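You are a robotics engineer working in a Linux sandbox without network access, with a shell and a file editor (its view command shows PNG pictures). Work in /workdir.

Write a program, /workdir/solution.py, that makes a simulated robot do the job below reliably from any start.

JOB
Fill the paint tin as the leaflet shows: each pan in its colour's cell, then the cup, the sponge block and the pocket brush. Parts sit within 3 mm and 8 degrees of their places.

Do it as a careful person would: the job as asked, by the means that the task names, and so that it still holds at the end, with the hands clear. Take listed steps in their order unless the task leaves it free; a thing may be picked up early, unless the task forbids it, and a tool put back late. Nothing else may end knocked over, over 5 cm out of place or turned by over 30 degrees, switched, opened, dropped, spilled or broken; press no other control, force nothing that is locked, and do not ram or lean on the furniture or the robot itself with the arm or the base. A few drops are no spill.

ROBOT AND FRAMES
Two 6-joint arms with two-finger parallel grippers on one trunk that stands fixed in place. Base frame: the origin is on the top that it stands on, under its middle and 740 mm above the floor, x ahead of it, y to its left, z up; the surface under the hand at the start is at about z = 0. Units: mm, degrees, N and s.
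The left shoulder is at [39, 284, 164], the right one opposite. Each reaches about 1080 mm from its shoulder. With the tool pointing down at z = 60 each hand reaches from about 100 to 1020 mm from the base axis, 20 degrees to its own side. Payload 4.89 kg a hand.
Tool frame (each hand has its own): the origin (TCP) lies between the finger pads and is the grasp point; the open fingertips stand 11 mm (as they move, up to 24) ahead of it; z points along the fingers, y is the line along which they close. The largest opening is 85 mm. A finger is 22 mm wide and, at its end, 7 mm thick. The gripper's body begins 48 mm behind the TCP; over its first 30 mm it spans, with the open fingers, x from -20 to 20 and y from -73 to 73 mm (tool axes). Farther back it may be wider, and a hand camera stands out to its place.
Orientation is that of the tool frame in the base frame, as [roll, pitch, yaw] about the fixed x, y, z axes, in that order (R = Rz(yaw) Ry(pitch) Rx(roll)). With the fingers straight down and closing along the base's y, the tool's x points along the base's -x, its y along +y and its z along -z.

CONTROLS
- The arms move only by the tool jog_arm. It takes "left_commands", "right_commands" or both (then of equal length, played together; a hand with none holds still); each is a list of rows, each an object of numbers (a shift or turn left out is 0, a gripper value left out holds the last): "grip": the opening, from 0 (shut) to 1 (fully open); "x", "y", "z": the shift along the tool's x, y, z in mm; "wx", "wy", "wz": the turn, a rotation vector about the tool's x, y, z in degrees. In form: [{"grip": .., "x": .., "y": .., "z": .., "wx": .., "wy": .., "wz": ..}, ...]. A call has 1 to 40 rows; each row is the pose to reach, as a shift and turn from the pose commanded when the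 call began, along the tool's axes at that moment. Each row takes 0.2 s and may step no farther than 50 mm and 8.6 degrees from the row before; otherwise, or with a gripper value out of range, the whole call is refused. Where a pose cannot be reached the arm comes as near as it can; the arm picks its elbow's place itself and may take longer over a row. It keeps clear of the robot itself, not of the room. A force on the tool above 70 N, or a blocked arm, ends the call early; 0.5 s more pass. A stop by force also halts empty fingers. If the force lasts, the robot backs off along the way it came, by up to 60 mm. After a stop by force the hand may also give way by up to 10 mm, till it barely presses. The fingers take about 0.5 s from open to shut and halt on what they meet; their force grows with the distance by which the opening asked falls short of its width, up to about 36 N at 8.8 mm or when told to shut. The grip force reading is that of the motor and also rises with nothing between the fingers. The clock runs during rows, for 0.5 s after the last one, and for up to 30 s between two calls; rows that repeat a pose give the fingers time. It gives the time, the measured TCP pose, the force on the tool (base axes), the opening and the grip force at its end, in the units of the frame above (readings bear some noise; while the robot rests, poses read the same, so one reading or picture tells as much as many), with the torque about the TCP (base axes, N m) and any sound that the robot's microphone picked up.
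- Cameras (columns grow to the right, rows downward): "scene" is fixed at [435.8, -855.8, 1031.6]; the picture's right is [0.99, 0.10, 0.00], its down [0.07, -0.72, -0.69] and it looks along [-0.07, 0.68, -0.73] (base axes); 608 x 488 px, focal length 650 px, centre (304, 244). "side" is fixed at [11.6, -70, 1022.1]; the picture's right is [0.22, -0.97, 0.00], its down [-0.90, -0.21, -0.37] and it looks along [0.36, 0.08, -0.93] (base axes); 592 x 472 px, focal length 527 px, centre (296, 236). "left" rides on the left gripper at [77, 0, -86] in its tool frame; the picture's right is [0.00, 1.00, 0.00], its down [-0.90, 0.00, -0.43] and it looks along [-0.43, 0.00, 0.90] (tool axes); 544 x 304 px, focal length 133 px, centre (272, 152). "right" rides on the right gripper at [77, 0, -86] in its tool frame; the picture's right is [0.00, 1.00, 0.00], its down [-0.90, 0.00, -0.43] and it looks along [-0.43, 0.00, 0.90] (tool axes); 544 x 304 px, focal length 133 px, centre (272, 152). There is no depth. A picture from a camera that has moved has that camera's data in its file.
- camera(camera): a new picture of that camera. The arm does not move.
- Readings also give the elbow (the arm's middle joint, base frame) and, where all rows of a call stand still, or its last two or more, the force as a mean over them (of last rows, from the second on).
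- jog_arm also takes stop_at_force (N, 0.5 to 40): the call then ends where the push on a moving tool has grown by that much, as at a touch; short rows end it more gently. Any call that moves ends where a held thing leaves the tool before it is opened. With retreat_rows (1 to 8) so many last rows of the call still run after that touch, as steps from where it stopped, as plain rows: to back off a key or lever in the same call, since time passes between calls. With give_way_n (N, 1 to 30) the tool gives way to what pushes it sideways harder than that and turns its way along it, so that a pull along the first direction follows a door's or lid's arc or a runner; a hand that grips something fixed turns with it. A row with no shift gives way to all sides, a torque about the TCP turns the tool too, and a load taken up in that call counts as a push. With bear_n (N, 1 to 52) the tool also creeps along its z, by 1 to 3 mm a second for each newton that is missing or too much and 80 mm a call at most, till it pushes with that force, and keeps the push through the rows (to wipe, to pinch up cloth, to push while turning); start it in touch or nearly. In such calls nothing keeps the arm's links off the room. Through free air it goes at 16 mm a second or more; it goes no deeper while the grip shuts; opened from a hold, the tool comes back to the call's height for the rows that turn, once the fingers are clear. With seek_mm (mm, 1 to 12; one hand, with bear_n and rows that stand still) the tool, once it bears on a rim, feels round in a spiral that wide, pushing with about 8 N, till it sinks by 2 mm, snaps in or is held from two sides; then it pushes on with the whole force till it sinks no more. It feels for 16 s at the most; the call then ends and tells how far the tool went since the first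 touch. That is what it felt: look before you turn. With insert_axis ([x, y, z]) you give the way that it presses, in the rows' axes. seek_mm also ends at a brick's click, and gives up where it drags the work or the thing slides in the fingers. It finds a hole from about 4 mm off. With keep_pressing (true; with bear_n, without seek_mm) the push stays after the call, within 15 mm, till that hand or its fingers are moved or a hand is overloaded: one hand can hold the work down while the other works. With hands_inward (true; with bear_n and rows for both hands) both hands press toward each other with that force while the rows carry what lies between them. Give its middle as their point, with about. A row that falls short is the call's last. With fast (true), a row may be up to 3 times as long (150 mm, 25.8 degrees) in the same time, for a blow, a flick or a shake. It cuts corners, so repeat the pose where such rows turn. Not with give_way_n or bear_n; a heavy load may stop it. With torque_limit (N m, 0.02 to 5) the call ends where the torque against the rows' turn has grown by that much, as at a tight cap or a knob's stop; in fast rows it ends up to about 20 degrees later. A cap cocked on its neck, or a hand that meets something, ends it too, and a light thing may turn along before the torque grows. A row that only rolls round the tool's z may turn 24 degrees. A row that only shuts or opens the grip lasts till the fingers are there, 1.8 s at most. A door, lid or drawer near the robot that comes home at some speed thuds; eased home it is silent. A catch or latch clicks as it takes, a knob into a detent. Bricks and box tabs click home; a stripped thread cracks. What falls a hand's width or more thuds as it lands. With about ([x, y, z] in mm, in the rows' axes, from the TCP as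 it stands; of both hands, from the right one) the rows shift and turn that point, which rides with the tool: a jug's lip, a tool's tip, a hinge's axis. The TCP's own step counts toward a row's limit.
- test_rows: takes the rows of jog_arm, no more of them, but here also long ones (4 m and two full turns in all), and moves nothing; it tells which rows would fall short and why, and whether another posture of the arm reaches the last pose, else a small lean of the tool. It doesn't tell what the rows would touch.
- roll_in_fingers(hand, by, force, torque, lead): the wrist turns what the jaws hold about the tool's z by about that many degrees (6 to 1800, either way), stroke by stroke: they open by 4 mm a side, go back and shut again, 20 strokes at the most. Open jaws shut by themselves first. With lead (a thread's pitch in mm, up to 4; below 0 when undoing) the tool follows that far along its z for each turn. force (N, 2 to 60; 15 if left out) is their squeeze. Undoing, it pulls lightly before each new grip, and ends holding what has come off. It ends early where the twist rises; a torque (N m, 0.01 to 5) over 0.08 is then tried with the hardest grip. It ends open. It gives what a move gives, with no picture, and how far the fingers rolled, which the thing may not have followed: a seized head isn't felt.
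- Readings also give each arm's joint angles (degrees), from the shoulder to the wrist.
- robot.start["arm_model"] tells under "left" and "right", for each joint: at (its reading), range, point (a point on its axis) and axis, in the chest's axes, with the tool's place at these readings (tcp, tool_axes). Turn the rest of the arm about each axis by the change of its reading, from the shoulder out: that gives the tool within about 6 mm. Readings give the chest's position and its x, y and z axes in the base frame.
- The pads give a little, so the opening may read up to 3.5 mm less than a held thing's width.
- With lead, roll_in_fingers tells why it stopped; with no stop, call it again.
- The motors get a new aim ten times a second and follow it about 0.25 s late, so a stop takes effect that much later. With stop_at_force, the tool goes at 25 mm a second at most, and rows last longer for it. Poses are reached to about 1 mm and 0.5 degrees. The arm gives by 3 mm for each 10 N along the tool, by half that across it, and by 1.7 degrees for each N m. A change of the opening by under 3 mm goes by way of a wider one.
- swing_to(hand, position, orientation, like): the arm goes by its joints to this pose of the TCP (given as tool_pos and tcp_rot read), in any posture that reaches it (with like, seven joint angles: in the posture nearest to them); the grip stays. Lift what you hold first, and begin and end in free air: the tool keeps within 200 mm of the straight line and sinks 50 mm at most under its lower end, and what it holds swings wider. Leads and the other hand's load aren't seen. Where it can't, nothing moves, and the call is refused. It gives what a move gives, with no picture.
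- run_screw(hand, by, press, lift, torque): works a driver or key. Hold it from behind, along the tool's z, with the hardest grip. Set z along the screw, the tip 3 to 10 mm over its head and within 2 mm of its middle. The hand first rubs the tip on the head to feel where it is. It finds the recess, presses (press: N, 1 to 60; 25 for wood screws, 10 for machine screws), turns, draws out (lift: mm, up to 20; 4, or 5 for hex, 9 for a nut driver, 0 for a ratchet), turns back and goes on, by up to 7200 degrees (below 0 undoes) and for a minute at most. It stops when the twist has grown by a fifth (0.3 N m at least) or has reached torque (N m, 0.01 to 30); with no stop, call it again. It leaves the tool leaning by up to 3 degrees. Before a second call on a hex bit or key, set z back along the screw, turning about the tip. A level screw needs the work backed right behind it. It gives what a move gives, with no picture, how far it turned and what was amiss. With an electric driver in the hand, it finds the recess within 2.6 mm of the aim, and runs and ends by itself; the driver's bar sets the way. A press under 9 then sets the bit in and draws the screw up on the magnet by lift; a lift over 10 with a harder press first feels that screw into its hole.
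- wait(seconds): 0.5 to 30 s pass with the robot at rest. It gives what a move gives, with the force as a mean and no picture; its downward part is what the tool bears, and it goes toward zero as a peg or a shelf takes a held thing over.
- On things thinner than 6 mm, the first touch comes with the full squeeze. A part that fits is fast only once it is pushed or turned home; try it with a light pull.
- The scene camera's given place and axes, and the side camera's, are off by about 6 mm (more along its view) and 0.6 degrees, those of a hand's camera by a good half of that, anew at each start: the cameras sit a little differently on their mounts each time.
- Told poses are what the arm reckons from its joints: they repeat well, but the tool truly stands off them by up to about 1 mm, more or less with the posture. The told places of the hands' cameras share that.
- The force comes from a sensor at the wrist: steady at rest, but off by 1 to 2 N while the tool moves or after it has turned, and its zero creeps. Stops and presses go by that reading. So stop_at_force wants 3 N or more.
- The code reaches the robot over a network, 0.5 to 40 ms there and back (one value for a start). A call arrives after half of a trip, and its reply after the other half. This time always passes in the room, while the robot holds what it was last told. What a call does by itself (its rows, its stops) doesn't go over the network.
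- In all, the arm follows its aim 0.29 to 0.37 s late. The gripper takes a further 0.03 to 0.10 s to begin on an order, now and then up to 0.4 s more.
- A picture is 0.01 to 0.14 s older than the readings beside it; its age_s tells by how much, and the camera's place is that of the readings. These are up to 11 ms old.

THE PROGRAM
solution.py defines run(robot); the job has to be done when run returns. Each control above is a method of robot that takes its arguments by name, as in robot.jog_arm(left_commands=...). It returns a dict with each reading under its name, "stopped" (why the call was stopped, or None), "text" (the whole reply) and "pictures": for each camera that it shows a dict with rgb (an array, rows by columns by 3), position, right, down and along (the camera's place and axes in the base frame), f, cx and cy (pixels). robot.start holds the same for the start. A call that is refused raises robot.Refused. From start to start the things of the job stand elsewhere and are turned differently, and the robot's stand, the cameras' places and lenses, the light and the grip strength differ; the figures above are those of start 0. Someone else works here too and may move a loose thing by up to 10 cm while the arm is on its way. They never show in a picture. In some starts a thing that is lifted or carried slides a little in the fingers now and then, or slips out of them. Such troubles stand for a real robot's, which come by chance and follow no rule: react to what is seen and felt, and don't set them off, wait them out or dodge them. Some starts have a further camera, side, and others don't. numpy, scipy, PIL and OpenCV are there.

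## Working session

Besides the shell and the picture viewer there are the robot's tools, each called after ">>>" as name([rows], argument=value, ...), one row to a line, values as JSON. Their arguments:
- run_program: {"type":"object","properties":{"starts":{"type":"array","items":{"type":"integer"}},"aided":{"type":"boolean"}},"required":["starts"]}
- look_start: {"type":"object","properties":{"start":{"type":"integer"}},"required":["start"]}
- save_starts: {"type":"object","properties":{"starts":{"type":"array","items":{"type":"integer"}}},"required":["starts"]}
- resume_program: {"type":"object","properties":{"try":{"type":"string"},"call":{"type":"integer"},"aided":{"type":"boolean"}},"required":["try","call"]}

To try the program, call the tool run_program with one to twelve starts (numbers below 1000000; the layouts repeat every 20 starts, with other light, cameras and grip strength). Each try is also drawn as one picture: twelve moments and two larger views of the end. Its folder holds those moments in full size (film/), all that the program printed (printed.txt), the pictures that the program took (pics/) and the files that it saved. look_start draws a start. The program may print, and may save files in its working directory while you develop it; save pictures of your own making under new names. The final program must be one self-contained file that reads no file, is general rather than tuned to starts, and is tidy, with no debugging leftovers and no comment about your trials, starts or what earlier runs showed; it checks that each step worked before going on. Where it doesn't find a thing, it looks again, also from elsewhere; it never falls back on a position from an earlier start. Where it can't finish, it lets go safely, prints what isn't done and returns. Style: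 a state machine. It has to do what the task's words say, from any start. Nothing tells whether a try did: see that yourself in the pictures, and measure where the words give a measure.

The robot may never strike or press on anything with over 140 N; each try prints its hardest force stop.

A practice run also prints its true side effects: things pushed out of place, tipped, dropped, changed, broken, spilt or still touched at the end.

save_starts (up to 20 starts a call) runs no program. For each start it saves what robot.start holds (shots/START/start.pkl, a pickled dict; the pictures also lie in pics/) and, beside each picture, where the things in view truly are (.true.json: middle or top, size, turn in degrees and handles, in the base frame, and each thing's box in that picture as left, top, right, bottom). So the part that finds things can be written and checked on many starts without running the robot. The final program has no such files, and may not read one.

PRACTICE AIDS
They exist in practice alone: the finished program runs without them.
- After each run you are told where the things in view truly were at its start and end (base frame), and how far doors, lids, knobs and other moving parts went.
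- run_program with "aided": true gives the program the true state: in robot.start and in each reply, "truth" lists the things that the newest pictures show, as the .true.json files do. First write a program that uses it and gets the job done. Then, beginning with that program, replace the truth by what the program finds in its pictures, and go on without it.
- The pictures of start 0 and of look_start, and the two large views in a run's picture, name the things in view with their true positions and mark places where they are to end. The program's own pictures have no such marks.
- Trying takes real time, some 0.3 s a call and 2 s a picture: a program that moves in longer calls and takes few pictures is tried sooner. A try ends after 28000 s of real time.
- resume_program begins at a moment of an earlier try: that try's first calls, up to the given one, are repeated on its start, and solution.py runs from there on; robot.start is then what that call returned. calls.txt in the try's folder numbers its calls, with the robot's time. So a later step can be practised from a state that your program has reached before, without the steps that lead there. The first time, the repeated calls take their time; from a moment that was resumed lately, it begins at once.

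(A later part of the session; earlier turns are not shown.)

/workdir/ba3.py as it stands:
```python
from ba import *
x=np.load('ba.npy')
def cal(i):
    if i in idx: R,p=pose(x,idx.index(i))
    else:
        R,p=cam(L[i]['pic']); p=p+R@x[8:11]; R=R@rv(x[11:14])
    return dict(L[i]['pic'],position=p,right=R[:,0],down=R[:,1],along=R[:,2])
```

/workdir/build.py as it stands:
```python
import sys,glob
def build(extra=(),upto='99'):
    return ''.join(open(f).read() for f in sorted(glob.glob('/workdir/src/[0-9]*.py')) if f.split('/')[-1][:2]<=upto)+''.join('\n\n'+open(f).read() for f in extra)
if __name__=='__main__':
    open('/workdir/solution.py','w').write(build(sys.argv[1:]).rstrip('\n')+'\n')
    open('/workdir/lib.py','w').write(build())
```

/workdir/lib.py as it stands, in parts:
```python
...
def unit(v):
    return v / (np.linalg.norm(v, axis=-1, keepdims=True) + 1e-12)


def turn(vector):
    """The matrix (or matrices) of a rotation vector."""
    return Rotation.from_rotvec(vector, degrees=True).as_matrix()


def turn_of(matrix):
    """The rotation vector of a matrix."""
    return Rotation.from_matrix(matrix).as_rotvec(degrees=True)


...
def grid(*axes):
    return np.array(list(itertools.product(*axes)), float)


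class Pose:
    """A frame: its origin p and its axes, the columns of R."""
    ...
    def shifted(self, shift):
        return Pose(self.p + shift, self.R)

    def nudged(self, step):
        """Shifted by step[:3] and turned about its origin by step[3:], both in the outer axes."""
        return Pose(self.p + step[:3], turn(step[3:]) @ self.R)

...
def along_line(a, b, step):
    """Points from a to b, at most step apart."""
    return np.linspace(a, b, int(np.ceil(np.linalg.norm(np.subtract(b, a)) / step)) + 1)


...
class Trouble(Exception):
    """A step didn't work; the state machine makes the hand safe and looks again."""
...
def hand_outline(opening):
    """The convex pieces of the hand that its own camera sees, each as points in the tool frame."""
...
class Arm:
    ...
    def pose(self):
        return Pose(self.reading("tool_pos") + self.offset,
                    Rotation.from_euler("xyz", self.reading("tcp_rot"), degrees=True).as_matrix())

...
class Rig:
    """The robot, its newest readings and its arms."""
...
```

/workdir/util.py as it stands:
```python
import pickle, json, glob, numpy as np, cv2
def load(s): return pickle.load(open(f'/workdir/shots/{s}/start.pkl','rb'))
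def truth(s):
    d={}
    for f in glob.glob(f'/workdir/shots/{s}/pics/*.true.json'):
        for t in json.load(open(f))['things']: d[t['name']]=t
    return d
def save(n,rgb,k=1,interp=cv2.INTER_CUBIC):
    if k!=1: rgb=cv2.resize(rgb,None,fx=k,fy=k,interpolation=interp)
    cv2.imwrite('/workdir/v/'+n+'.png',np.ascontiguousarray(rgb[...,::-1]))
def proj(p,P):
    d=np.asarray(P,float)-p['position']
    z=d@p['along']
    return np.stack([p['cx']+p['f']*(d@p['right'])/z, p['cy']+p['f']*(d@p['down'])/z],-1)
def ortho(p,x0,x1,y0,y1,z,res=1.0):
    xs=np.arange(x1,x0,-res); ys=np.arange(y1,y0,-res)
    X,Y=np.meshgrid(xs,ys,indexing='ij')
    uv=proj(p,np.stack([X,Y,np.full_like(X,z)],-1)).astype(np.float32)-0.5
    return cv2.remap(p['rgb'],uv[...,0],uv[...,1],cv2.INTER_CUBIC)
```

View /workdir/start0/pics/000_scene.png

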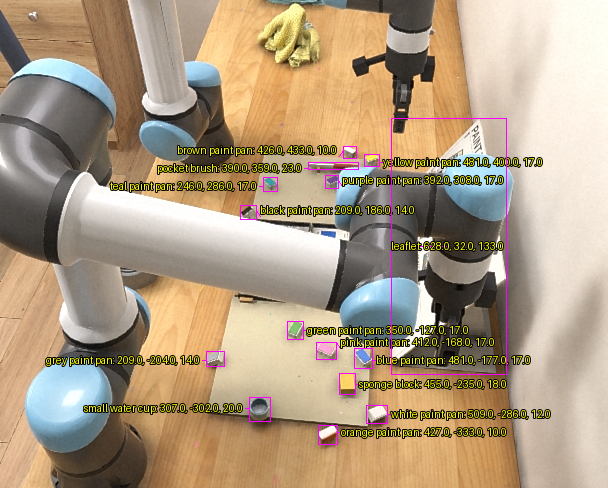

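```bash
cd /workdir && cat base.py && ls runs/* | head -60 && ls v | head -100 && cat shots/0/pics/000_side.true.json | head -80 && cat ba4.py
```

```text
import numpy as np, cv2, pickle, time
from scipy.spatial.transform import Rotation as Rot
def rpy(a): return Rot.from_euler('xyz',a,degrees=True).as_matrix()
def rz(a): return Rot.from_euler('z',a,degrees=True).as_matrix()
def rv(v): return Rot.from_rotvec(v,degrees=True).as_matrix()
DOWN=np.diag([-1.,1,-1])
class Arm:
    def __init__(s,ctx,side): s.c=ctx; s.side=side
    @property
    def p(s): return np.array(s.c.last[s.side+'_tool_pos'],float)
    @property
    def R(s): return rpy(s.c.last[s.side+'_tcp_rot'])
    def rows(s,p,R,step=45,turn=8,grip=None,p0=None,R0=None):
        p0=s.p if p0 is None else p0; R0=s.R if R0 is None else R0
        d=R0.T@(np.array(p)-p0); w=Rot.from_matrix(R0.T@R).as_rotvec(degrees=True)
        n=int(max(1,np.ceil(np.linalg.norm(d)/step),np.ceil(np.linalg.norm(w)/turn)))
        out=[]
        for i in range(1,n+1):
            r=dict(zip(['x','y','z','wx','wy','wz'],map(float,np.r_[d,w]*i/n)))
            if grip is not None: r['grip']=grip
            out.append(r)
        return out
    def jog(s,rows,**k):
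        r=s.c.robot.jog_arm(**{s.side+'_commands':rows},**k); s.c.last=r
        if r['stopped']: print('stopped',r['stopped'])
        return r
    def go(s,p,R=None,grip=None,step=45,**k):
        R=s.R if R is None else R
        r=s.jog(s.rows(p,R,grip=grip,step=step),**k)
        print(s.side,'go',np.round(p,1),'->',s.p,s.c.last[s.side+'_tcp_rot'],'F',r[s.side+'_ft_force'],'op',r[s.side+'_opening'],'t',r['time_s'],list(r.get('pictures',{})))
        return r
class Ctx:
    def __init__(s,robot):
        s.robot=robot; s.last=robot.start; s.L=Arm(s,'left'); s.R=Arm(s,'right'); s.log=[]
    def snap(s,cam,tag=''):
        r=s.robot.camera(camera=cam)
        s.log.append(dict(tag=tag,cam=cam,pic=r['pictures'][cam],read={k:v for k,v in s.last.items() if k!='pictures'},truth=r.get('truth')))
        return r
    def dump(s): pickle.dump(s.log,open('log.pkl','wb'))
runs/002_start1:
pics

runs/003_start1:
calls.txt
film
film.png
log.pkl
pics
printed.txt
solution.py

runs/004_start1:
calls.txt
film
film.png
log.pkl
pics
printed.txt
solution.py

runs/005_start1:
calls.txt
film
film.png
pics
printed.txt
solution.py

runs/006_start1:
calls.txt
film
film.png
log.pkl
pics
printed.txt
solution.py
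a.png
b.png
m0.png
m1.png
{"time_s": 0.0, "things": [{"name": "white paint pan", "centre": [509.0, -286.0, 12.0], "size": [19.0, 30.0, 15.0], "yaw": 124.0, "tilt": 19, "foot_top_z": [-1.0, 25.0], "box": [440, 211, 457, 227]}, {"name": "yellow paint pan", "centre": [481.0, 400.0, 17.0], "size": [19.0, 30.0, 15.0], "yaw": 124.0, "tilt": 0, "foot_top_z": [9.0, 24.0], "box": [124, 156, 137, 173]}, {"name": "orange paint pan", "centre": [427.0, -333.0, 10.0], "size": [19.0, 30.0, 15.0], "yaw": -53.0, "tilt": 90, "foot_top_z": [0.0, 19.0], "box": [459, 251, 474, 269]}, {"name": "red paint pan", "centre": [528.0, 323.0, 8.0], "size": [19.0, 30.0, 15.0], "yaw": -120.0, "tilt": 0, "foot_top_z": [0.0, 15.0], "box": [163, 147, 180, 163]}, {"name": "pink paint pan", "centre": [412.0, -168.0, 17.0], "size": [19.0, 30.0, 15.0], "yaw": -114.0, "tilt": 0, "foot_top_z": [9.0, 24.0], "box": [377, 240, 393, 258]}, {"name": "purple paint pan", "centre": [392.0, 308.0, 17.0], "size": [19.0, 30.0, 15.0], "yaw": 130.0, "tilt": 0, "foot_top_z": [9.0, 24.0], "box": [150, 201, 166, 218]}, {"name": "blue paint pan", "centre": [481.0, -177.0, 17.0], "size": [19.0, 30.0, 15.0], "yaw": 39.0, "tilt": 0, "foot_top_z": [9.0, 24.0], "box": [386, 212, 404, 227]}, {"name": "teal paint pan", "centre": [246.0, 286.0, 17.0], "size": [19.0, 30.0, 15.0], "yaw": -135.0, "tilt": 0, "foot_top_z": [9.0, 24.0], "box": [136, 269, 154, 286]}, {"name": "green paint pan", "centre": [350.0, -127.0, 17.0], "size": [19.0, 30.0, 15.0], "yaw": -19.0, "tilt": 0, "foot_top_z": [9.0, 24.0], "box": [351, 265, 369, 281]}, {"name": "brown paint pan", "centre": [426.0, 433.0, 10.0], "size": [19.0, 30.0, 15.0], "yaw": 105.0, "tilt": 90, "foot_top_z": [0.0, 19.0], "box": [99, 177, 117, 193]}, {"name": "grey paint pan", "centre": [209.0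, -204.0, 14.0], "size": [19.0, 30.0, 15.0], "yaw": 91.0, "tilt": 34, "foot_top_z": [-1.0, 29.0], "box": [380, 342, 393, 361]}, {"name": "black paint pan", "centre": [209.0, 186.0, 14.0], "size": [19.0, 30.0, 15.0], "yaw": 119.0, "tilt": 28, "foot_top_z": [-1.0, 29.0], "box": [180, 297, 196, 316]}, {"name": "small water cup", "centre": [307.0, -302.0, 20.0], "size": [34.0, 34.0, 22.0], "yaw": 172.0, "tilt": 0, "foot_top_z": [9.0, 31.0], "box": [435, 303, 456, 322]}, {"name": "sponge block", "centre": [455.0, -235.0, 18.0], "size": [34.0, 26.0, 18.0], "yaw": 97.0, "tilt": 0, "foot_top_z": [9.0, 27.0], "box": [412, 228, 430, 244]}, {"name": "pocket brush", "centre": [390.0, 359.0, 23.0], "size": [12.0, 12.0, 120.0], "yaw": 90.0, "tilt": 90, "foot_top_z": [16.0, 30.0], "box": [121, 178, 145, 231]}, {"name": "leaflet", "centre": [628.0, 32.0, 133.0], "size": [420.0, 193.0, 265.0], "yaw": -90.0, "tilt": 0, "foot_top_z": [0.0, 265.0], "box": [208, 20, 438, 199]}]}from ba3 import *
views=[cal(i) for i in idx]
for v in views: v['g']=v['rgb'].astype(float).mean(2); v['fm']=fingermask(v['rgb'])
def fit(name,mod,g,rngs=(2,1.5,1.2,1,1),thr=8):
    g=np.array(g,float)
    for rng in rngs:
        P,T=mod(g); obs=[]
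        for v in views:
            u=proj(v,P); t=proj(v,P+T*.1)-u; n=np.stack([t[:,1],-t[:,0]],1); n/=np.linalg.norm(n,axis=1,keepdims=True)
            N=np.cross(T,[0,0,1]); sc=np.abs(((proj(v,P+N)-u)*n).sum(1))
            ok=(u[:,0]>5)&(u[:,0]<539)&(u[:,1]>5)&(u[:,1]<299)&(sc>0.8); ok[ok]&=v['fm'][u[ok,1].astype(int),u[ok,0].astype(int)]==0
            s=np.arange(-rng-.5,rng+.51,.25); s=s-s.mean(); q=u[:,None]+n[:,None]*s[None,:,None]-.5
            w=map_coordinates(v['g'],[q[...,1],q[...,0]],order=3,mode='nearest')
            gr=np.abs(w[:,4:]-w[:,:-4]); ss=s[2:-2]; j=gr.argmax(1); ok&=(j>0)&(j<len(ss)-1)&(gr.max(1)>thr); j=j.clip(1,len(ss)-2); r=np.arange(len(j))
            a,b,c=gr[r,j-1],gr[r,j],gr[r,j+1]; off=ss[j]+.25*.5*(a-c)/(a-2*b+c-1e-9)
            obs.append((ok,(u+n*off[:,None])[ok],n[ok]))
        def res(g):
            P,T=mod(g); return np.concatenate([((proj(v,P[ok])-m)*n).sum(1)/.25 for v,(ok,m,n) in zip(views,obs)])
        r=least_squares(res,g,loss='cauchy'); g=r.x
    print(name,np.round(g,2).tolist(),len(r.fun),np.median(np.abs(r.fun))*.25)
    return g
def rect(x,y,a,b,z,n=6):
    P=[];T=[]
    for t in np.linspace(-.35,.35,n):
        for s in(-1,1):
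            P+=[[x+t*a,y+s*b/2,z],[x+s*a/2,y+t*b,z]];T+=[[1,0,0],[0,1,0]]
    return np.array(P),np.array(T,float)
def cat(l): return np.concatenate([a for a,b in l]),np.concatenate([b for a,b in l])
def circ(x,y,r,z):
    a=np.linspace(0,2*np.pi,40,endpoint=False); return np.stack([x+r*np.cos(a),y+r*np.sin(a),z+0*a],1),np.stack([-np.sin(a),np.cos(a),0*a],1)
if __name__=='__main__':
  for z in (17.5,19,20):
    fit('cells x0 x1 y0 pitch a b z',lambda g:cat([rect(g[j],g[2]-g[3]*i,g[4],g[5],g[6]) for j in (0,1) for i in range(6)]),[319.7,262,85.6,24,32,21,z])
    fit('ring x y ri ro z',lambda g:cat([circ(g[0],g[1],g[2],g[4]),circ(g[0],g[1],g[3],g[4])]),[322,-79,18,21,z+1])
    fit('sponge x y a b t z',lambda g:cat([rect(g[0],g[1],g[2],g[3],g[5],10),rect(g[0],g[1],g[2]+2*g[4],g[3]+2*g[4],g[5],10)]),[261,-79,28,36,2.5,z])
  fit('rim x0 x1 y b z',lambda g:(lambda P,T:(P[P[:,0]<g[0]+62],T[P[:,0]<g[0]+62]))(*rect(g[0],g[1],126,g[2],g[3],20)),[291,0,216,28])
  fit('all x y a b z',lambda g:rect(g[0],g[1],g[2],g[3],g[4],30),[355,0,254,216,28])
```

View /workdir/shots/0/pics/000_side.png

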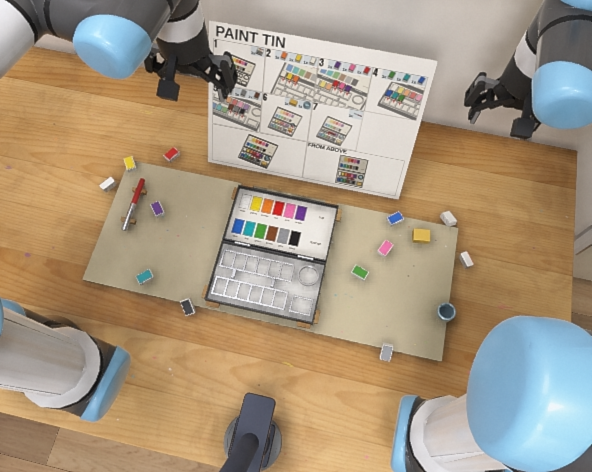

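View /workdir/shots/0/pics/000_left.png

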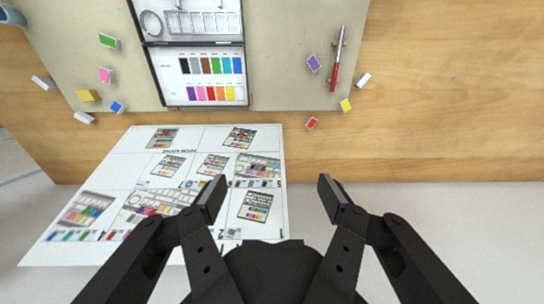

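```bash
cd /workdir && python3 -c "
import pickle,numpy as np,cv2
from util import *
for r in ('003','004','006'):
    L=pickle.load(open(f'runs/{r}_start1/log.pkl','rb'))
    print(r,[(i,l['tag'],l['cam']) for i,l in enumerate(L)])
L=pickle.load(open('runs/006_start1/log.pkl','rb'))
print(L[0]['pic'].keys(), L[0]['truth'][:2] if L[0]['truth'] else None)
print(load(0).keys())
"

```

```text
003 [(0, 'a', 'right'), (1, 'b', 'right'), (2, 'c', 'right'), (3, 'c', 'right'), (4, 'c', 'right'), (5, 'd', 'right'), (6, 'e', 'right'), (7, 'e', 'right'), (8, 'f', 'right'), (9, 'e', 'right'), (10, 'e', 'right'), (11, 'g', 'right'), (12, 'leaf', 'right'), (13, 'leaf', 'right'), (14, 'leaf', 'right'), (15, 'leaf', 'right'), (16, 'leaf', 'right'), (17, 'brush', 'left'), (18, 'brush', 'left'), (19, '', 'scene'), (20, '', 'side')]
004 [(0, 't0', 'right'), (1, 't0', 'right'), (2, 't0', 'right'), (3, 't0', 'right'), (4, 't0', 'right'), (5, 't0', 'right'), (6, 't90', 'right'), (7, 't90', 'right'), (8, 't90', 'right'), (9, 't90', 'right'), (10, 't90', 'right'), (11, 't160', 'right'), (12, 't160', 'right'), (13, 't160', 'right'), (14, 'leaf', 'right'), (15, 'leaf', 'right'), (16, 'leaf', 'right'), (17, 'tilt', 'right'), (18, 'tilt', 'right'), (19, 'tilt', 'right'), (20, 'tilt', 'right'), (21, 't-90', 'right'), (22, 't-90', 'right'), (23, 't-90', 'right'), (24, 't-90', 'right'), (25, 't-90', 'right'), (26, 'cup', 'right'), (27, 'cup', 'right'), (28, 'side', 'right'), (29, 'green', 'right'), (30, 'brush', 'left'), (31, 'brush', 'left'), (32, 'brush', 'left'), (33, 'grip_side', 'left'), (34, 'grip1', 'left'), (35, 'own1', 'right'), (36, 'grip0.6', 'left'), (37, 'own0.6', 'right'), (38, 'grip0.35', 'left'), (39, 'own0.35', 'right'), (40, 'grip0.2', 'left'), (41, 'own0.2', 'right'), (42, 'grip0',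 'left'), (43, 'own0', 'right'), (44, '', 'scene')]
006 [(0, 'pre', 'right'), (1, 'held0', 'right'), (2, 'held1', 'right'), (3, 'held2', 'right'), (4, 'held3', 'right'), (5, 'held4', 'right'), (6, 'placed', 'right'), (7, 'placed', 'right'), (8, 'g0', 'left'), (9, 'g1', 'left'), (10, 'g2', 'left'), (11, 'g3', 'left'), (12, 'g4', 'left')]
dict_keys(['position', 'right', 'down', 'along', 'f', 'cx', 'cy', 'age_s', 'rgb']) [{'name': 'white paint pan', 'centre': [268.0, -170.0, 17.0], 'size': [19.0, 30.0, 15.0], 'yaw': -120.0, 'tilt': 0, 'foot_top_z': [9.0, 24.0]}, {'name': 'yellow paint pan', 'centre': [479.0, 282.0, 17.0], 'size': [19.0, 30.0, 15.0], 'yaw': -174.0, 'tilt': 0, 'foot_top_z': [9.0, 24.0]}]
dict_keys(['stopped', 'text', 'time_s', 'left_tool_pos', 'left_tcp_rot', 'left_ft_force', 'left_moment', 'left_opening', 'left_gripper_force', 'left_joint angles', 'left_elbow', 'right_tool_pos', 'right_tcp_rot', 'right_ft_force', 'right_moment', 'right_opening', 'right_gripper_force', 'right_joint angles', 'right_elbow', 'chest position', 'chest axes', 'pictures', 'arm_model'])
```

```bash
cd /workdir && python3 -c "
import pickle,numpy as np,cv2
from util import *
A=pickle.load(open('runs/003_start1/log.pkl','rb'));B=pickle.load(open('runs/004_start1/log.pkl','rb'));C=pickle.load(open('runs/006_start1/log.pkl','rb'))
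ims=[A[0],A[2],B[1],B[7],B[26],B[28],B[29],B[30],C[0],C[1],C[4],C[6]]
for l in ims: print(l['tag'],l['read'][l['cam']+'_tool_pos'],l['read'][l['cam']+'_tcp_rot'])
save('a',np.vstack([np.hstack([l['pic']['rgb'] for l in ims[i:i+3]]) for i in range(0,12,3)]))
"

```

```text
a [329.5, -0.6, 200.3] [-179.7, 0.1, 180.0]
c [300.4, -0.1, 70.2] [179.8, 0.1, 180.0]
t0 [400.3, 29.3, 49.6] [180.0, 0.0, 180.0]
t90 [349.7, -0.7, 49.9] [180.0, 0.1, -89.7]
cup [380.5, -260.1, 50.7] [-179.8, 0.0, 179.8]
side [229.1, -160.5, 40.1] [179.9, 0.0, -89.9]
green [299.8, -200.1, 49.7] [-180.0, 0.2, 180.0]
brush [389.3, 308.9, 50.7] [-180.0, 0.0, 180.0]
pre [267.2, -169.6, 79.3] [179.6, 0.4, -119.9]
held0 [268.2, -170.3, 39.1] [179.7, 0.0, -119.9]
held3 [320.2, 85.6, 50.6] [179.8, 0.0, -90.1]
placed [320.2, 85.5, 74.1] [179.8, 0.0, -90.1]
```

View /workdir/v/a.png

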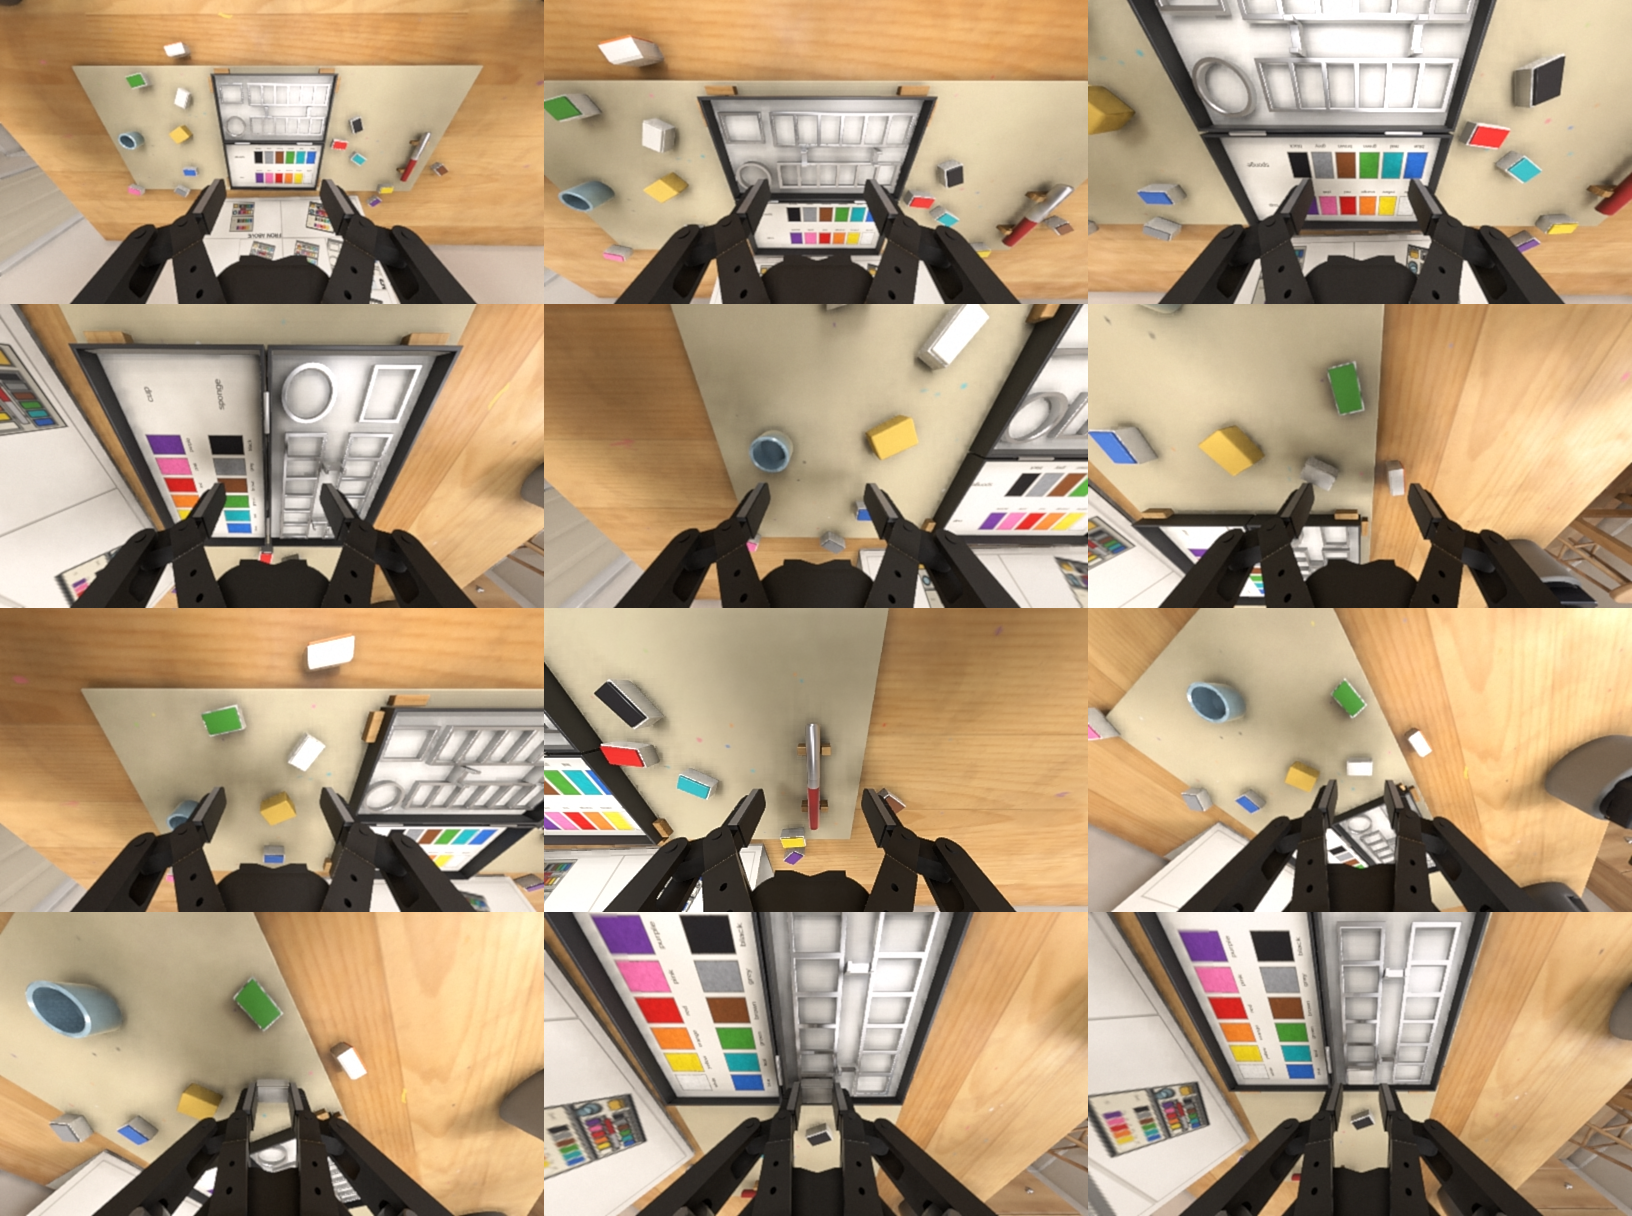

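```bash
cd /workdir && cat > src/30_view.py <<'EOF'
# ---------------------------------------------------------------------------------------------------------------------
# Pictures
# ---------------------------------------------------------------------------------------------------------------------

EDGE_NOISE = 0.35  # pixels


def sample(image, pixels, method=cv2.INTER_LINEAR):
    """The image's values at these (column, row) places, which may have any shape."""
    flat = np.asarray(pixels, np.float32).reshape(-1, 2)
    count = len(flat)
    flat = np.vstack([flat, np.zeros((256 - count % 256, 2), np.float32)]).reshape(-1, 256, 2)
    values = cv2.remap(image, flat, None, method, borderMode=cv2.BORDER_REPLICATE)
    return values.reshape(-1, *image.shape[2:])[:count].reshape(*np.shape(pixels)[:-1], *image.shape[2:])


def solve(misses, x, spread, rounds=3):
    """Robust least squares: makes misses(x) small, in pixels, while x stays within about spread of zero."""
    for _ in range(rounds):
        now = misses(x)
        slopes = np.column_stack([(misses(x + 0.01 * step) - now) / 0.01 for step in np.eye(len(x))])
        weights = 1 / (EDGE_NOISE ** 2 + now ** 2)
        firmness = slopes.T @ (weights[:, None] * slopes) + np.diag(1 / spread ** 2)
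        x = x - np.linalg.solve(firmness, slopes.T @ (weights * now) + x / spread ** 2)
    return x


def rectangle_edges(xs, ys, z, step):
    """Points on the sides of a level rectangle, short of its corners, and the sides' directions."""
    corners = np.array([(xs[0], ys[0], z), (xs[1], ys[0], z), (xs[1], ys[1], z), (xs[0], ys[1], z)], float)
    sides = [(along_line(a, b, step)[1:-1], unit(b - a)) for a, b in zip(corners, np.roll(corners, -1, 0))]
    return np.vstack([p for p, _ in sides]), np.vstack([np.tile(t, (len(p), 1)) for p, t in sides])


def joined(outlines):
    return tuple(np.vstack(column) for column in zip(*outlines))


@dataclass
class Edges:
    """Points of a model, in its own frame, and the edges at which a view shows them."""
    view: "View"
    points: np.ndarray
    pixels: np.ndarray
    normals: np.ndarray
    sought: int

    def misses(self, pose, camera=None):
        return ((self.view.pixels(pose.world(self.points), camera) - self.pixels) * self.normals).sum(1)


class View:
    """A picture of a hand camera. Its place follows the arm's newest calibration."""

    def __init__(self, arm, picture):
        self.arm, self.opening = arm, arm.opening
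        self.f, self.centre = picture["f"], np.array([picture["cx"], picture["cy"]]) - 0.5
        axes = np.column_stack([picture[key] for key in ("right", "down", "along")])
        self.told = Pose(picture["position"], turn(turn_of(axes)))
        self.told_tool = arm.pose.shifted(-arm.offset)
        self.rgb = picture["rgb"].astype(np.float32)
        self.free = self._clear_of_hand()

    @property
    def camera(self):
        return (self.told @ self.arm.mount).shifted(self.arm.offset)

    @property
    def tool(self):
        return self.told_tool.shifted(self.arm.offset)

    def pixels(self, points, camera=None):
        local = (camera or self.camera).local(points)
        return self.centre + self.f * local[..., :2] / np.maximum(local[..., 2:], 1.0)

    def cover(self, pieces, grow=0):
        """The pixels that convex pieces cover; each is given by points."""
        mask = np.zeros(self.rgb.shape[:2], np.uint8)
        for points in pieces:
            local = self.camera.local(points)
            ahead, behind = local[local[:, 2] >= 8], local[local[:, 2] < 8]
            if len(ahead):
                cuts = [a + (b - a) * (a[2] - 8) / (a[2] - b[2]) for a in ahead for b in behind]
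                hull = cv2.convexHull(self.pixels(np.vstack([ahead] + cuts), Pose()).astype(np.float32))
                cv2.fillConvexPoly(mask, np.round(hull * 8).astype(np.int32), 1, shift=3)
        return cv2.dilate(mask, np.ones((3, 3), np.uint8), iterations=grow) > 0 if grow else mask > 0

    def _clear_of_hand(self):
        free = ~self.cover([self.tool.world(piece) for piece in hand_outline(self.opening)], grow=2)
        free[:2] = free[-2:] = free[:, :2] = free[:, -2:] = False
        return free.astype(np.float32)

    def shows(self, points):
        return sample(self.free, self.pixels(points)) > 0.99

    def colours(self, points):
        """The white-balanced colours at these points."""
        return sample(self.rgb, self.pixels(points)) / self.arm.balance

    def plan(self, frame, xs, ys):
        """The picture as it falls on a frame's xy plane, with x down the rows; grey where it shows nothing."""
        points = frame.world(np.stack([*np.meshgrid(xs, ys, indexing="ij"), np.zeros((len(xs), len(ys)))], -1))
        return np.where(self.shows(points)[..., None], self.colours(points), np.float32(130))

    def edges(self, pose, outline, reach, least=7.0):
        """Seeks an edge within reach pixels of each point of an outline (points and directions) at this pose."""
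        points, directions = outline
        world = pose.world(points)
        pixels = self.pixels(world)
        along = unit(self.pixels(world + 0.1 * directions @ pose.R.T) - pixels)
        normals = along[:, ::-1] * (1, -1)
        shown = (sample(self.free, pixels[:, None] + normals[:, None] * [[-reach], [0], [reach]]) > 0.99).all(1)
        points, pixels, along, normals = points[shown], pixels[shown], along[shown], normals[shown]
        steps = np.arange(-round(4 * reach) - 3, round(4 * reach) + 4) / 4
        across = pixels[:, None] + normals[:, None] * steps[:, None]
        profile = sum(sample(self.rgb, across + side * along[:, None], cv2.INTER_CUBIC) for side in (-0.8, 0, 0.8)) / 3
        slope = np.linalg.norm(profile[:, 4:] - profile[:, :-4], axis=2)
        before, here, after = slope[:, :-2], slope[:, 1:-1], slope[:, 2:]
        peaks = (here >= before) & (here > after) & (here > least)
        merit = peaks * np.sqrt(here) * np.exp(-0.7 * (steps[3:-3] / reach) ** 2)
        found = peaks.any(1)
        pick = np.flatnonzero(found), merit[found].argmax(1)
        fine = 0.125 * (before[pick] - after[pick]) / (before[pick] - 2 * here[pick] + after[pick])
        pixels = pixels[found] + normals[found] * (steps[3:-3][pick[1]] + fine)[:, None]
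        return Edges(self, points[found], pixels, normals[found], len(points))


def fit_outline(views, pose, outline, spread, reaches):
    """Moves a pose, within about spread (6 values), till outline(view, pose) lies on the edges in the views.
    Returns the pose and the edges."""
    step, edges = np.zeros(6), []
    for reach in reaches:
        now = pose.nudged(step)
        edges = [view.edges(now, outline(view, now), reach) for view in views]
        cameras = [view.camera for view in views]

        def misses(x):
            moved = pose.nudged(x)
            return np.concatenate([e.misses(moved, camera) for e, camera in zip(edges, cameras)])

        step = solve(misses, step, np.array(spread, float), rounds=2)
    return pose.nudged(step), edges


def agreement(pose, edges):
    """How many of the points that were sought lie on an edge, and their share."""
    hits = sum((np.abs(e.misses(pose)) < 0.7).sum() for e in edges)
    return hits, hits / max(sum(e.sought for e in edges), 1)


EOF
cat > src/40_tin.py <<'EOF'
# ---------------------------------------------------------------------------------------------------------------------
# The tin, in its own frame: the origin is on the table under the middle of its base, and x points to the open lid
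# ---------------------------------------------------------------------------------------------------------------------

COLOURS = {"white": (225, 225, 222), "yellow": (235, 210, 30), "orange": (235, 130, 35), "red": (205, 35, 35),
           "pink": (235, 125, 175), "purple": (110, 55, 150), "blue": (35, 90, 195), "teal": (30, 160, 160),
           "green": (70, 155, 50), "brown": (115, 65, 35), "grey": (130, 130, 132), "black": (30, 30, 32)}
MAT_TOP, FLOOR, WALL_TOP, RIM_TOP = 9.0, 13.0, 18.0, 28.0
TIN_X, TIN_Y = (-63.0, 191.0), (-108.0, 108.0)
CELLS = dict(zip(COLOURS, grid((28.9, -29.0), 85.8 - 24 * np.arange(6), (FLOOR,))))
SWATCHES = dict(zip(COLOURS, grid((161.15, 103.2), 85.65 - 24 * np.arange(6), (FLOOR,))))
SWATCH_HALF = np.array([16.15, 10.2])
CHART = np.mean(list(SWATCHES.values()), 0)
CHART_EDGES = joined([rectangle_edges(*(middle[:2, None] + np.outer(SWATCH_HALF, (-1, 1))), FLOOR, 4.5)
                      for middle in SWATCHES.values()])
CHART_PAPER = grid((132,), np.arange(-95, -50, 4), (FLOOR,))


def tin_plan(xs, ys):
    """How the open tin looks from above."""
    x, y = np.meshgrid(xs, ys, indexing="ij")
    plan = np.full((*x.shape, 3), 215, np.float32)
    rim = np.minimum(np.abs(np.abs(x - 64) - 126), np.abs(x - 64)) < 5
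    plan[rim | (np.abs(y) > 103)] = 45
    for name, middle in SWATCHES.items():
        plan[(np.abs(x - middle[0]) < SWATCH_HALF[0]) & (np.abs(y - middle[1]) < SWATCH_HALF[1])] = COLOURS[name]
    return cv2.GaussianBlur(plan, (0, 0), 0.8)


def match_tin(view, guess, xs, ys, step, reach, yaws):
    """Slides a part of the tin's plan over the view, up to reach from a guess. Returns the likeness and the pose."""
    template = tin_plan(np.arange(*xs, step), np.arange(*ys, step))
    pivot = np.array([np.mean(xs), np.mean(ys), 0])
    best = -1.0, guess
    for yaw in yaws:
        frame = guess @ Pose(pivot, turn(yaw * Z)) @ Pose(-pivot)
        plan = view.plan(frame.shifted(FLOOR * Z), *(np.arange(a - reach, b + reach, step) for a, b in (xs, ys)))
        _, likeness, _, (column, row) = cv2.minMaxLoc(cv2.matchTemplate(plan, template, cv2.TM_CCOEFF_NORMED))
        if likeness > best[0]:
            best = likeness, frame @ Pose((row * step - reach, column * step - reach, 0))
    return best


def find_tin(view):
    """The tin's pose, to a few mm, in a picture from high above; None if it isn't in it."""
    whole = (TIN_X[0] - 2, TIN_X[1] + 2), (TIN_Y[0] - 2, TIN_Y[1] + 2)
    _, tin = match_tin(view, Pose(view.camera.p * (1, 1, 0)), *whole, 4, 400, np.arange(0, 360, 6))
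    likeness, tin = match_tin(view, tin, *whole, 2, 20, np.arange(-5, 6))
    return tin if likeness > 0.5 else None


def find_chart(view, tin, reach=20):
    """The tin's pose as the colour chart in this view alone gives it, and the chart's edges; None if not seen."""
    likeness, tin = match_tin(view, tin, (80, 184), (-52, 102), 1, reach, (-2, -1, 0, 1, 2))
    chart, edges = fit_outline([view], tin @ Pose(CHART), lambda *_: (CHART_EDGES[0] - CHART, CHART_EDGES[1]),
                               (3, 3, 5, 1, 1, 1), (2, 2, 1.5, 1.2, 1))
    tin = chart @ Pose(-CHART)
    hits, share = agreement(chart, edges)
    return (tin, view.edges(tin, CHART_EDGES, 1)) if likeness > 0.4 and hits > 60 and share > 0.6 else None


def calibrate(arm, charts, tin, tin_known):
    """Finds how the camera sits on the hand from the chart's edges, seen with the hand turned in several ways.
    The first arm gives the tin's pose, which is returned; the second one gets an offset that makes it agree."""
    def misses(x):
        mount, moved = Pose(x[:3], turn(x[3:6])), tin.nudged(np.r_[x[6:8], 0, 0, 0, x[8]])
        return np.concatenate([edges.misses(moved, edges.view.told @ mount) for edges in charts])

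    x = solve(misses, np.zeros(9), np.array([8, 8, 8, 1, 1, 1, 30, 30, 3.0]), rounds=25)
    if np.median(np.abs(misses(x))) > 0.45:
        raise Trouble(f"the {arm.side} camera's pictures of the chart don't agree")
    arm.mount = Pose(x[:3], turn(x[3:6]))
    seen = tin.nudged(np.r_[x[6:8], 0, 0, 0, x[8]])
    if tin_known:
        arm.offset = tin.world(CHART) - seen.world(CHART)
    return tin if tin_known else seen


def read_chart(arm, views, tin):
    """Sets the arm's white balance from the chart's paper. Returns the swatches' colours as parts of white."""
    arm.balance = np.ones(3, np.float32)
    patch = grid((-9, -3, 3, 9), (-5, 0, 5), (0,))
    whites, swatches = [], {name: [] for name in COLOURS}
    for view in views:
        paper = tin.world(np.vstack([CHART_PAPER] + [middle + patch[4] * 0 - 22.5 * X + (0, 12, 0)
                                                     for middle in list(SWATCHES.values())[1:6]]))
        if view.shows(paper).sum() < 5:
            continue
        white = np.median(view.colours(paper)[view.shows(paper)], 0)
        whites.append(white)
        for name, middle in SWATCHES.items():
            points = tin.world(middle + patch)
            if view.shows(points).all():
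                swatches[name].append(np.median(view.colours(points), 0) / white)
    white = min(whites, key=np.max)
    arm.balance = (white / white.mean()).astype(np.float32)
    return {name: np.median(seen, 0) if seen else np.array(COLOURS[name]) / 225 for name, seen in swatches.items()}


EOF
cat > off.py <<'EOF'
"""offline helpers"""
import pickle, numpy as np, cv2, importlib, sys, time
import lib
from lib import *
from util import save, load, truth
class FakeRobot:
    class Refused(Exception): pass
    def __init__(s,start): s.start=start
def rig_of(s): return Rig(FakeRobot(load(s%20)))
def mkview(rig,e):
    rig.readings=e['read']; return View(getattr(rig,e['cam']),e['pic'])
def draw(view,things,k=3,crop=None):
    im=cv2.resize(view.rgb.clip(0,255).astype(np.uint8),None,fx=k,fy=k,interpolation=cv2.INTER_CUBIC)
    for pts,col in things:
        for u in view.pixels(pts): 
            if np.abs(u).max()<2000: cv2.circle(im,tuple(np.round(((u+.5)*k-.5)*16).astype(int).tolist()),14,col,-1,cv2.LINE_AA,4)
    return im
EOF
python3 build.py && cat > t1.py <<'EOF'
from off import *
A=pickle.load(open('runs/003_start1/log.pkl','rb'));B=pickle.load(open('runs/004_start1/log.pkl','rb'))
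rig=rig_of(1)
t=time.time(); tin=find_tin(mkview(rig,A[0])); print(tin.p,turn_of(tin.R),time.time()-t)
charts=[]
for i in list(range(14))+list(range(21,26)):
    v=mkview(rig,B[i]); t=time.time(); r=find_chart(v,tin)
    print(i,v.tool.p,B[i]['read']['right_tcp_rot'][2],None if r is None else (r[0].world(CHART).round(1),turn_of(r[0].R).round(2),len(r[1].points),r[1].sought),round(time.time()-t,2))
    if r: charts.append(r[1])
tin=calibrate(rig.right,charts,tin,False); print(tin.p,turn_of(tin.R),rig.right.mount.p,turn_of(rig.right.mount.R))
pal=read_chart(rig.right,[c.view for c in charts],tin); print(rig.right.balance,{k:(v*225).round() for k,v in pal.items()})
ims=[]
for i in (1,7,12,22):
    v=mkview(rig,B[i]); im=draw(v,[(tin.world(CHART_EDGES[0]),(255,0,255)),(tin.world(CHART_PAPER),(0,255,0))],k=1.5)
    m=cv2.resize(v.free,None,fx=1.5,fy=1.5)<.5; im[m,2]=np.minimum(im[m,2].astype(int)+80,255); ims.append(im)
save('a',np.vstack([np.hstack(ims[:2]),np.hstack(ims[2:])]))
EOF
python3 t1.py
```

```text
[295.2   3.6   0. ] [0. 0. 0.] 0.9405019283294678
0 [4.4e+02 4.0e-01 5.0e+01] 180.0 (array([426. ,  26.6,  16. ]), array([-0.07,  0.94, -0.04]), 233, 233) 0.04
1 [400.3  29.3  49.6] 180.0 (array([426.2,  26.7,  15.5]), array([-0.14,  0.75, -0.17]), 227, 227) 0.04
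2 [350.1  40.3  50.5] 180.0 (array([426.1,  26.8,  15.3]), array([ 0.45,  0.25, -0.16]), 97, 97) 0.04
3 [350.2 -39.7  49.3] 180.0 (array([426.9,  27.2,  15.1]), array([0.6 , 0.63, 0.13]), 66, 66) 0.04
4 [319.2   0.   50. ] 180.0 (array([426.3,  26.6,  15.6]), array([ 0.33,  0.02, -0.02]), 73, 73) 0.04
5 [370.5   0.  110.1] 180.0 (array([425.9,  27. ,  15.6]), array([ 0.19,  0.3 , -0.05]), 231, 231) 0.04
6 [410.2 -49.3  49.9] -90.2 (array([422.7,  28.6,  15.4]), array([ 0.24,  0.31, -0.17]), 141, 141) 0.04
7 [349.7  -0.7  49.9] -89.7 (array([422.6,  28.3,  15.3]), array([-0.16,  0.28, -0.05]), 174, 174) 0.04
8 [289.7 -89.6  49.8] -90.2 None 0.03
9 [290.2 -30.5  50. ] -89.7 (array([423.1,  28.4,  14.8]), array([0.05, 0.23, 0.08]), 99, 99) 0.03
10 [290.2  30.3  49.6] -90.1 (array([422.7,  27.9,  15.3]), array([-0.24,  0.16, -0.23]), 202, 202) 0.04
11 [ 3.301e+02 -2.000e-01  9.050e+01] -20.1 (array([421.2,  25.3,  16. ]), array([-0.88,  0.64,  0.05]), 263, 264) 0.04
12 [2.395e+02 1.000e-01 5.050e+01] -20.2 None 0.04
13 [330.    0.  120.2] -9.9 (array([421.4,  24.9,  16. ]), array([-0.92,  0.73,  0.03]), 264, 264) 0.04
21 [409.2  50.1  50. ] 89.9 (array([424.6,  22.7,  15.2]), array([-0.15, -0.45,  0.07]), 221, 221) 0.04
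22 [351.    0.   50.1] 89.9 (array([424.7,  22.9,  16.1]), array([-0.23, -0.04, -0.17]), 234, 234) 0.04
23 [288.9  89.4  49.7] 89.9 (array([427. ,  21.2,  14.6]), array([-0.66, -0.64, -0.03]), 74, 77) 0.04
24 [290.2  30.3  50. ] 90.4 (array([425.1,  23.1,  16.2]), array([-0.06, -0.14, -0.08]), 191, 191) 0.04
25 [290.2 -29.9  50.1] 90.0 (array([424.6,  23.2,  16.8]), array([ 0.2 , -0.08, -0.05]), 262, 264) 0.04
[2.91439731e+02 1.33886720e-01 0.00000000e+00] [ 0.          0.         -0.05301057] [-0.37545055 -4.13606759  1.64295964] [-0.28430811 -0.25604186 -0.11525227]
[1.0715698 1.0034254 0.9250049] {'white': array([237., 245., 254.], dtype=float32), 'yellow': array([234., 215.,  42.], dtype=float32), 'orange': array([233., 131.,  47.], dtype=float32), 'red': array([208.,  39.,  37.], dtype=float32), 'pink': array([224., 110., 170.], dtype=float32), 'purple': array([105.,  59., 152.], dtype=float32), 'blue': array([ 55., 120., 231.], dtype=float32), 'teal': array([ 39., 178., 196.], dtype=float32), 'green': array([ 79., 157.,  62.], dtype=float32), 'brown': array([130.,  79.,  47.], dtype=float32), 'grey': array([145., 149., 159.], dtype=float32), 'black': array([36., 34., 37.], dtype=float32)}
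```

View /workdir/v/a.png

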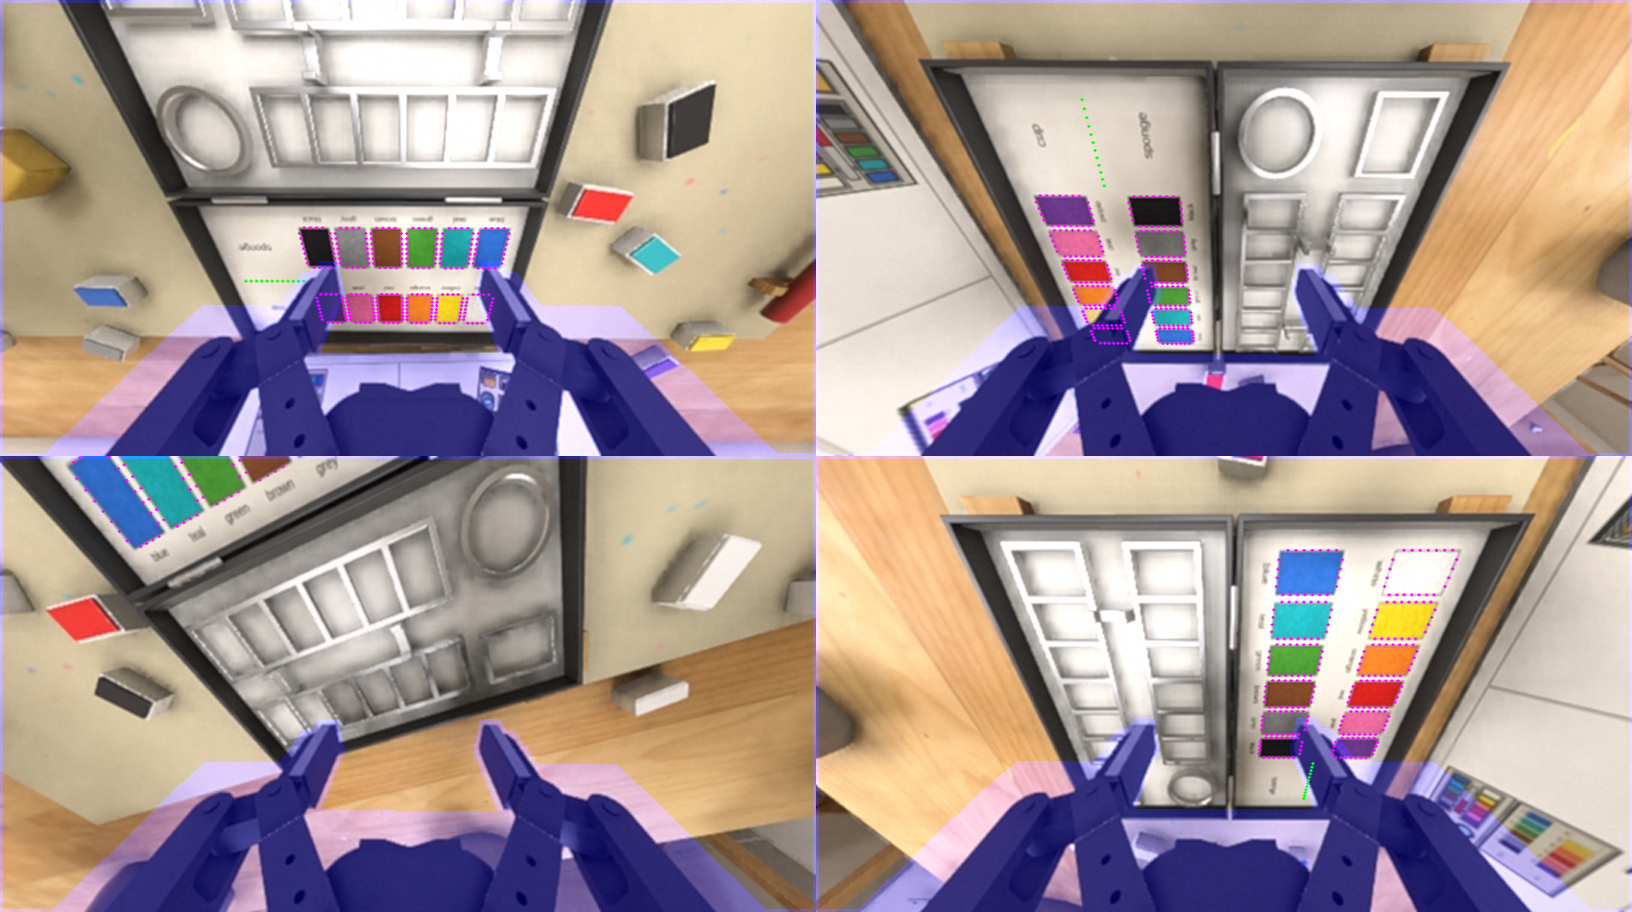

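```bash
cd /workdir && python3 - <<'EOF'
import re
s=open('src/40_tin.py').read()
s=s.replace('''CHART_PAPER = grid((132,), np.arange(-95, -50, 4), (FLOOR,))
''','''PAPER_X = 127.0  # blank paper, between the rows of swatches
''')
a=s.index('def read_chart')
s=s[:a]+'''def read_chart(arm, views, tin):
    """Sets the arm's white balance from the chart's paper. Returns the swatches' colours as parts of white."""
    patch = grid((-2, 0, 2), (-5, 0, 5), (0,))
    whites, swatches = [], {name: [] for name in COLOURS}
    for view, (name, middle) in itertools.product(views, SWATCHES.items()):
        points = tin.world([middle + patch * (4, 1, 1), (PAPER_X, *middle[1:]) + patch])
        if view.shows(points).all():
            colour, white = np.median(sample(view.rgb, view.pixels(points)), 1)
            whites.append(white)
            swatches[name].append(colour / white)
    unclipped = sorted(whites, key=np.max)[:len(whites) // 2 + 1]
    arm.balance = np.median([white / white.mean() for white in unclipped], 0).astype(np.float32)
    return {name: np.median(seen, 0) if seen else np.array(COLOURS[name]) / 225 for name, seen in swatches.items()}


'''
open('src/40_tin.py','w').write(s)
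EOF
python3 build.py && cat > t2.py <<'EOF'
from off import *
A=pickle.load(open('runs/003_start1/log.pkl','rb'));B=pickle.load(open('runs/004_start1/log.pkl','rb'))
rig=rig_of(1)
rig.right.mount=Pose((-0.45,-4.25,1.6),turn([-0.31,-0.24,-0.17]))
tin=Pose((291.2,0,0))
print(truth(1)['leaflet'])
views=[mkview(rig,e) for e in A[:17]+B[:30]]
def fitp(name,mod,g,reaches,spread):
    g=np.array(g,float); g0=g.copy()
    for r in reaches:
        P,T=mod(g); E=[]
        for v in views:
            # index through z trick
            e=v.edges(Pose(),(P,T),r); idx=[np.abs(P-p).sum(1).argmin() for p in e.points]; E.append((e,idx))
        def m(x):
            P,T=mod(g0+x); return np.concatenate([((e.view.pixels(P[i])-e.pixels)*e.normals).sum(1) for e,i in E if len(i)])
        g=g0+solve(m,g-g0,np.array(spread,float),5)
    r=m(g-g0); print(name,g.round(2),len(r),np.median(np.abs(r)).round(2)); return g
def rect(xs,ys,z,n=20):
    c=np.array([(xs[0],ys[0],z),(xs[1],ys[0],z),(xs[1],ys[1],z),(xs[0],ys[1],z)],float)
    t=np.linspace(.03,.97,n)[:,None]
    return np.vstack([a+(b-a)*t for a,b in zip(c,np.roll(c,-1,0))]),np.vstack([np.tile(unit(b-a),(n,1)) for a,b in zip(c,np.roll(c,-1,0))])
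g=fitp('mat',lambda g:rect(g[:2],g[2:4],g[4]),[291-77,291+201,-360,360,9],(4,3,2,1.5,1),(10,10,10,10,.01))
print(g[:2]-291.2)
def leaf(g):
    P,T=rect((0,g[5]),(-g[6],g[6]),0)
    F=Pose(g[:3],turn(g[3]*Z)@turn(-g[4]*Y)); return F.world(P),T@F.R.T
t=truth(1)['leaflet']
gl=fitp('leaf',leaf,[t['centre'][0]-96,t['centre'][1],2,t['yaw']+90,63,297,210],(8,6,4,3,2,1.5,1),(10,10,10,3,10,20,10))
ims=[draw(views[i],[(leaf(gl)[0],(255,0,255)),(rect(g[:2],g[2:4],9)[0],(0,0,255))],k=1.5) for i in (0,13,15,32)]
save('a',np.vstack([np.hstack(ims[:2]),np.hstack(ims[2:])]))
EOF
python3 t2.py
```

```text
{'name': 'leaflet', 'centre': [621.0, 24.0, 133.0], 'size': [420.0, 193.0, 265.0], 'yaw': -87.0, 'tilt': 0, 'foot_top_z': [0.0, 265.0], 'box': [4, 102, 265, 226]}
mat [ 215.84  494.83 -357.61  359.19    8.99] 965 0.33
[-75.3624001  203.62885361]
leaf [525.07  19.59   4.75   2.56  59.91 297.14 210.34] 571 0.18
```

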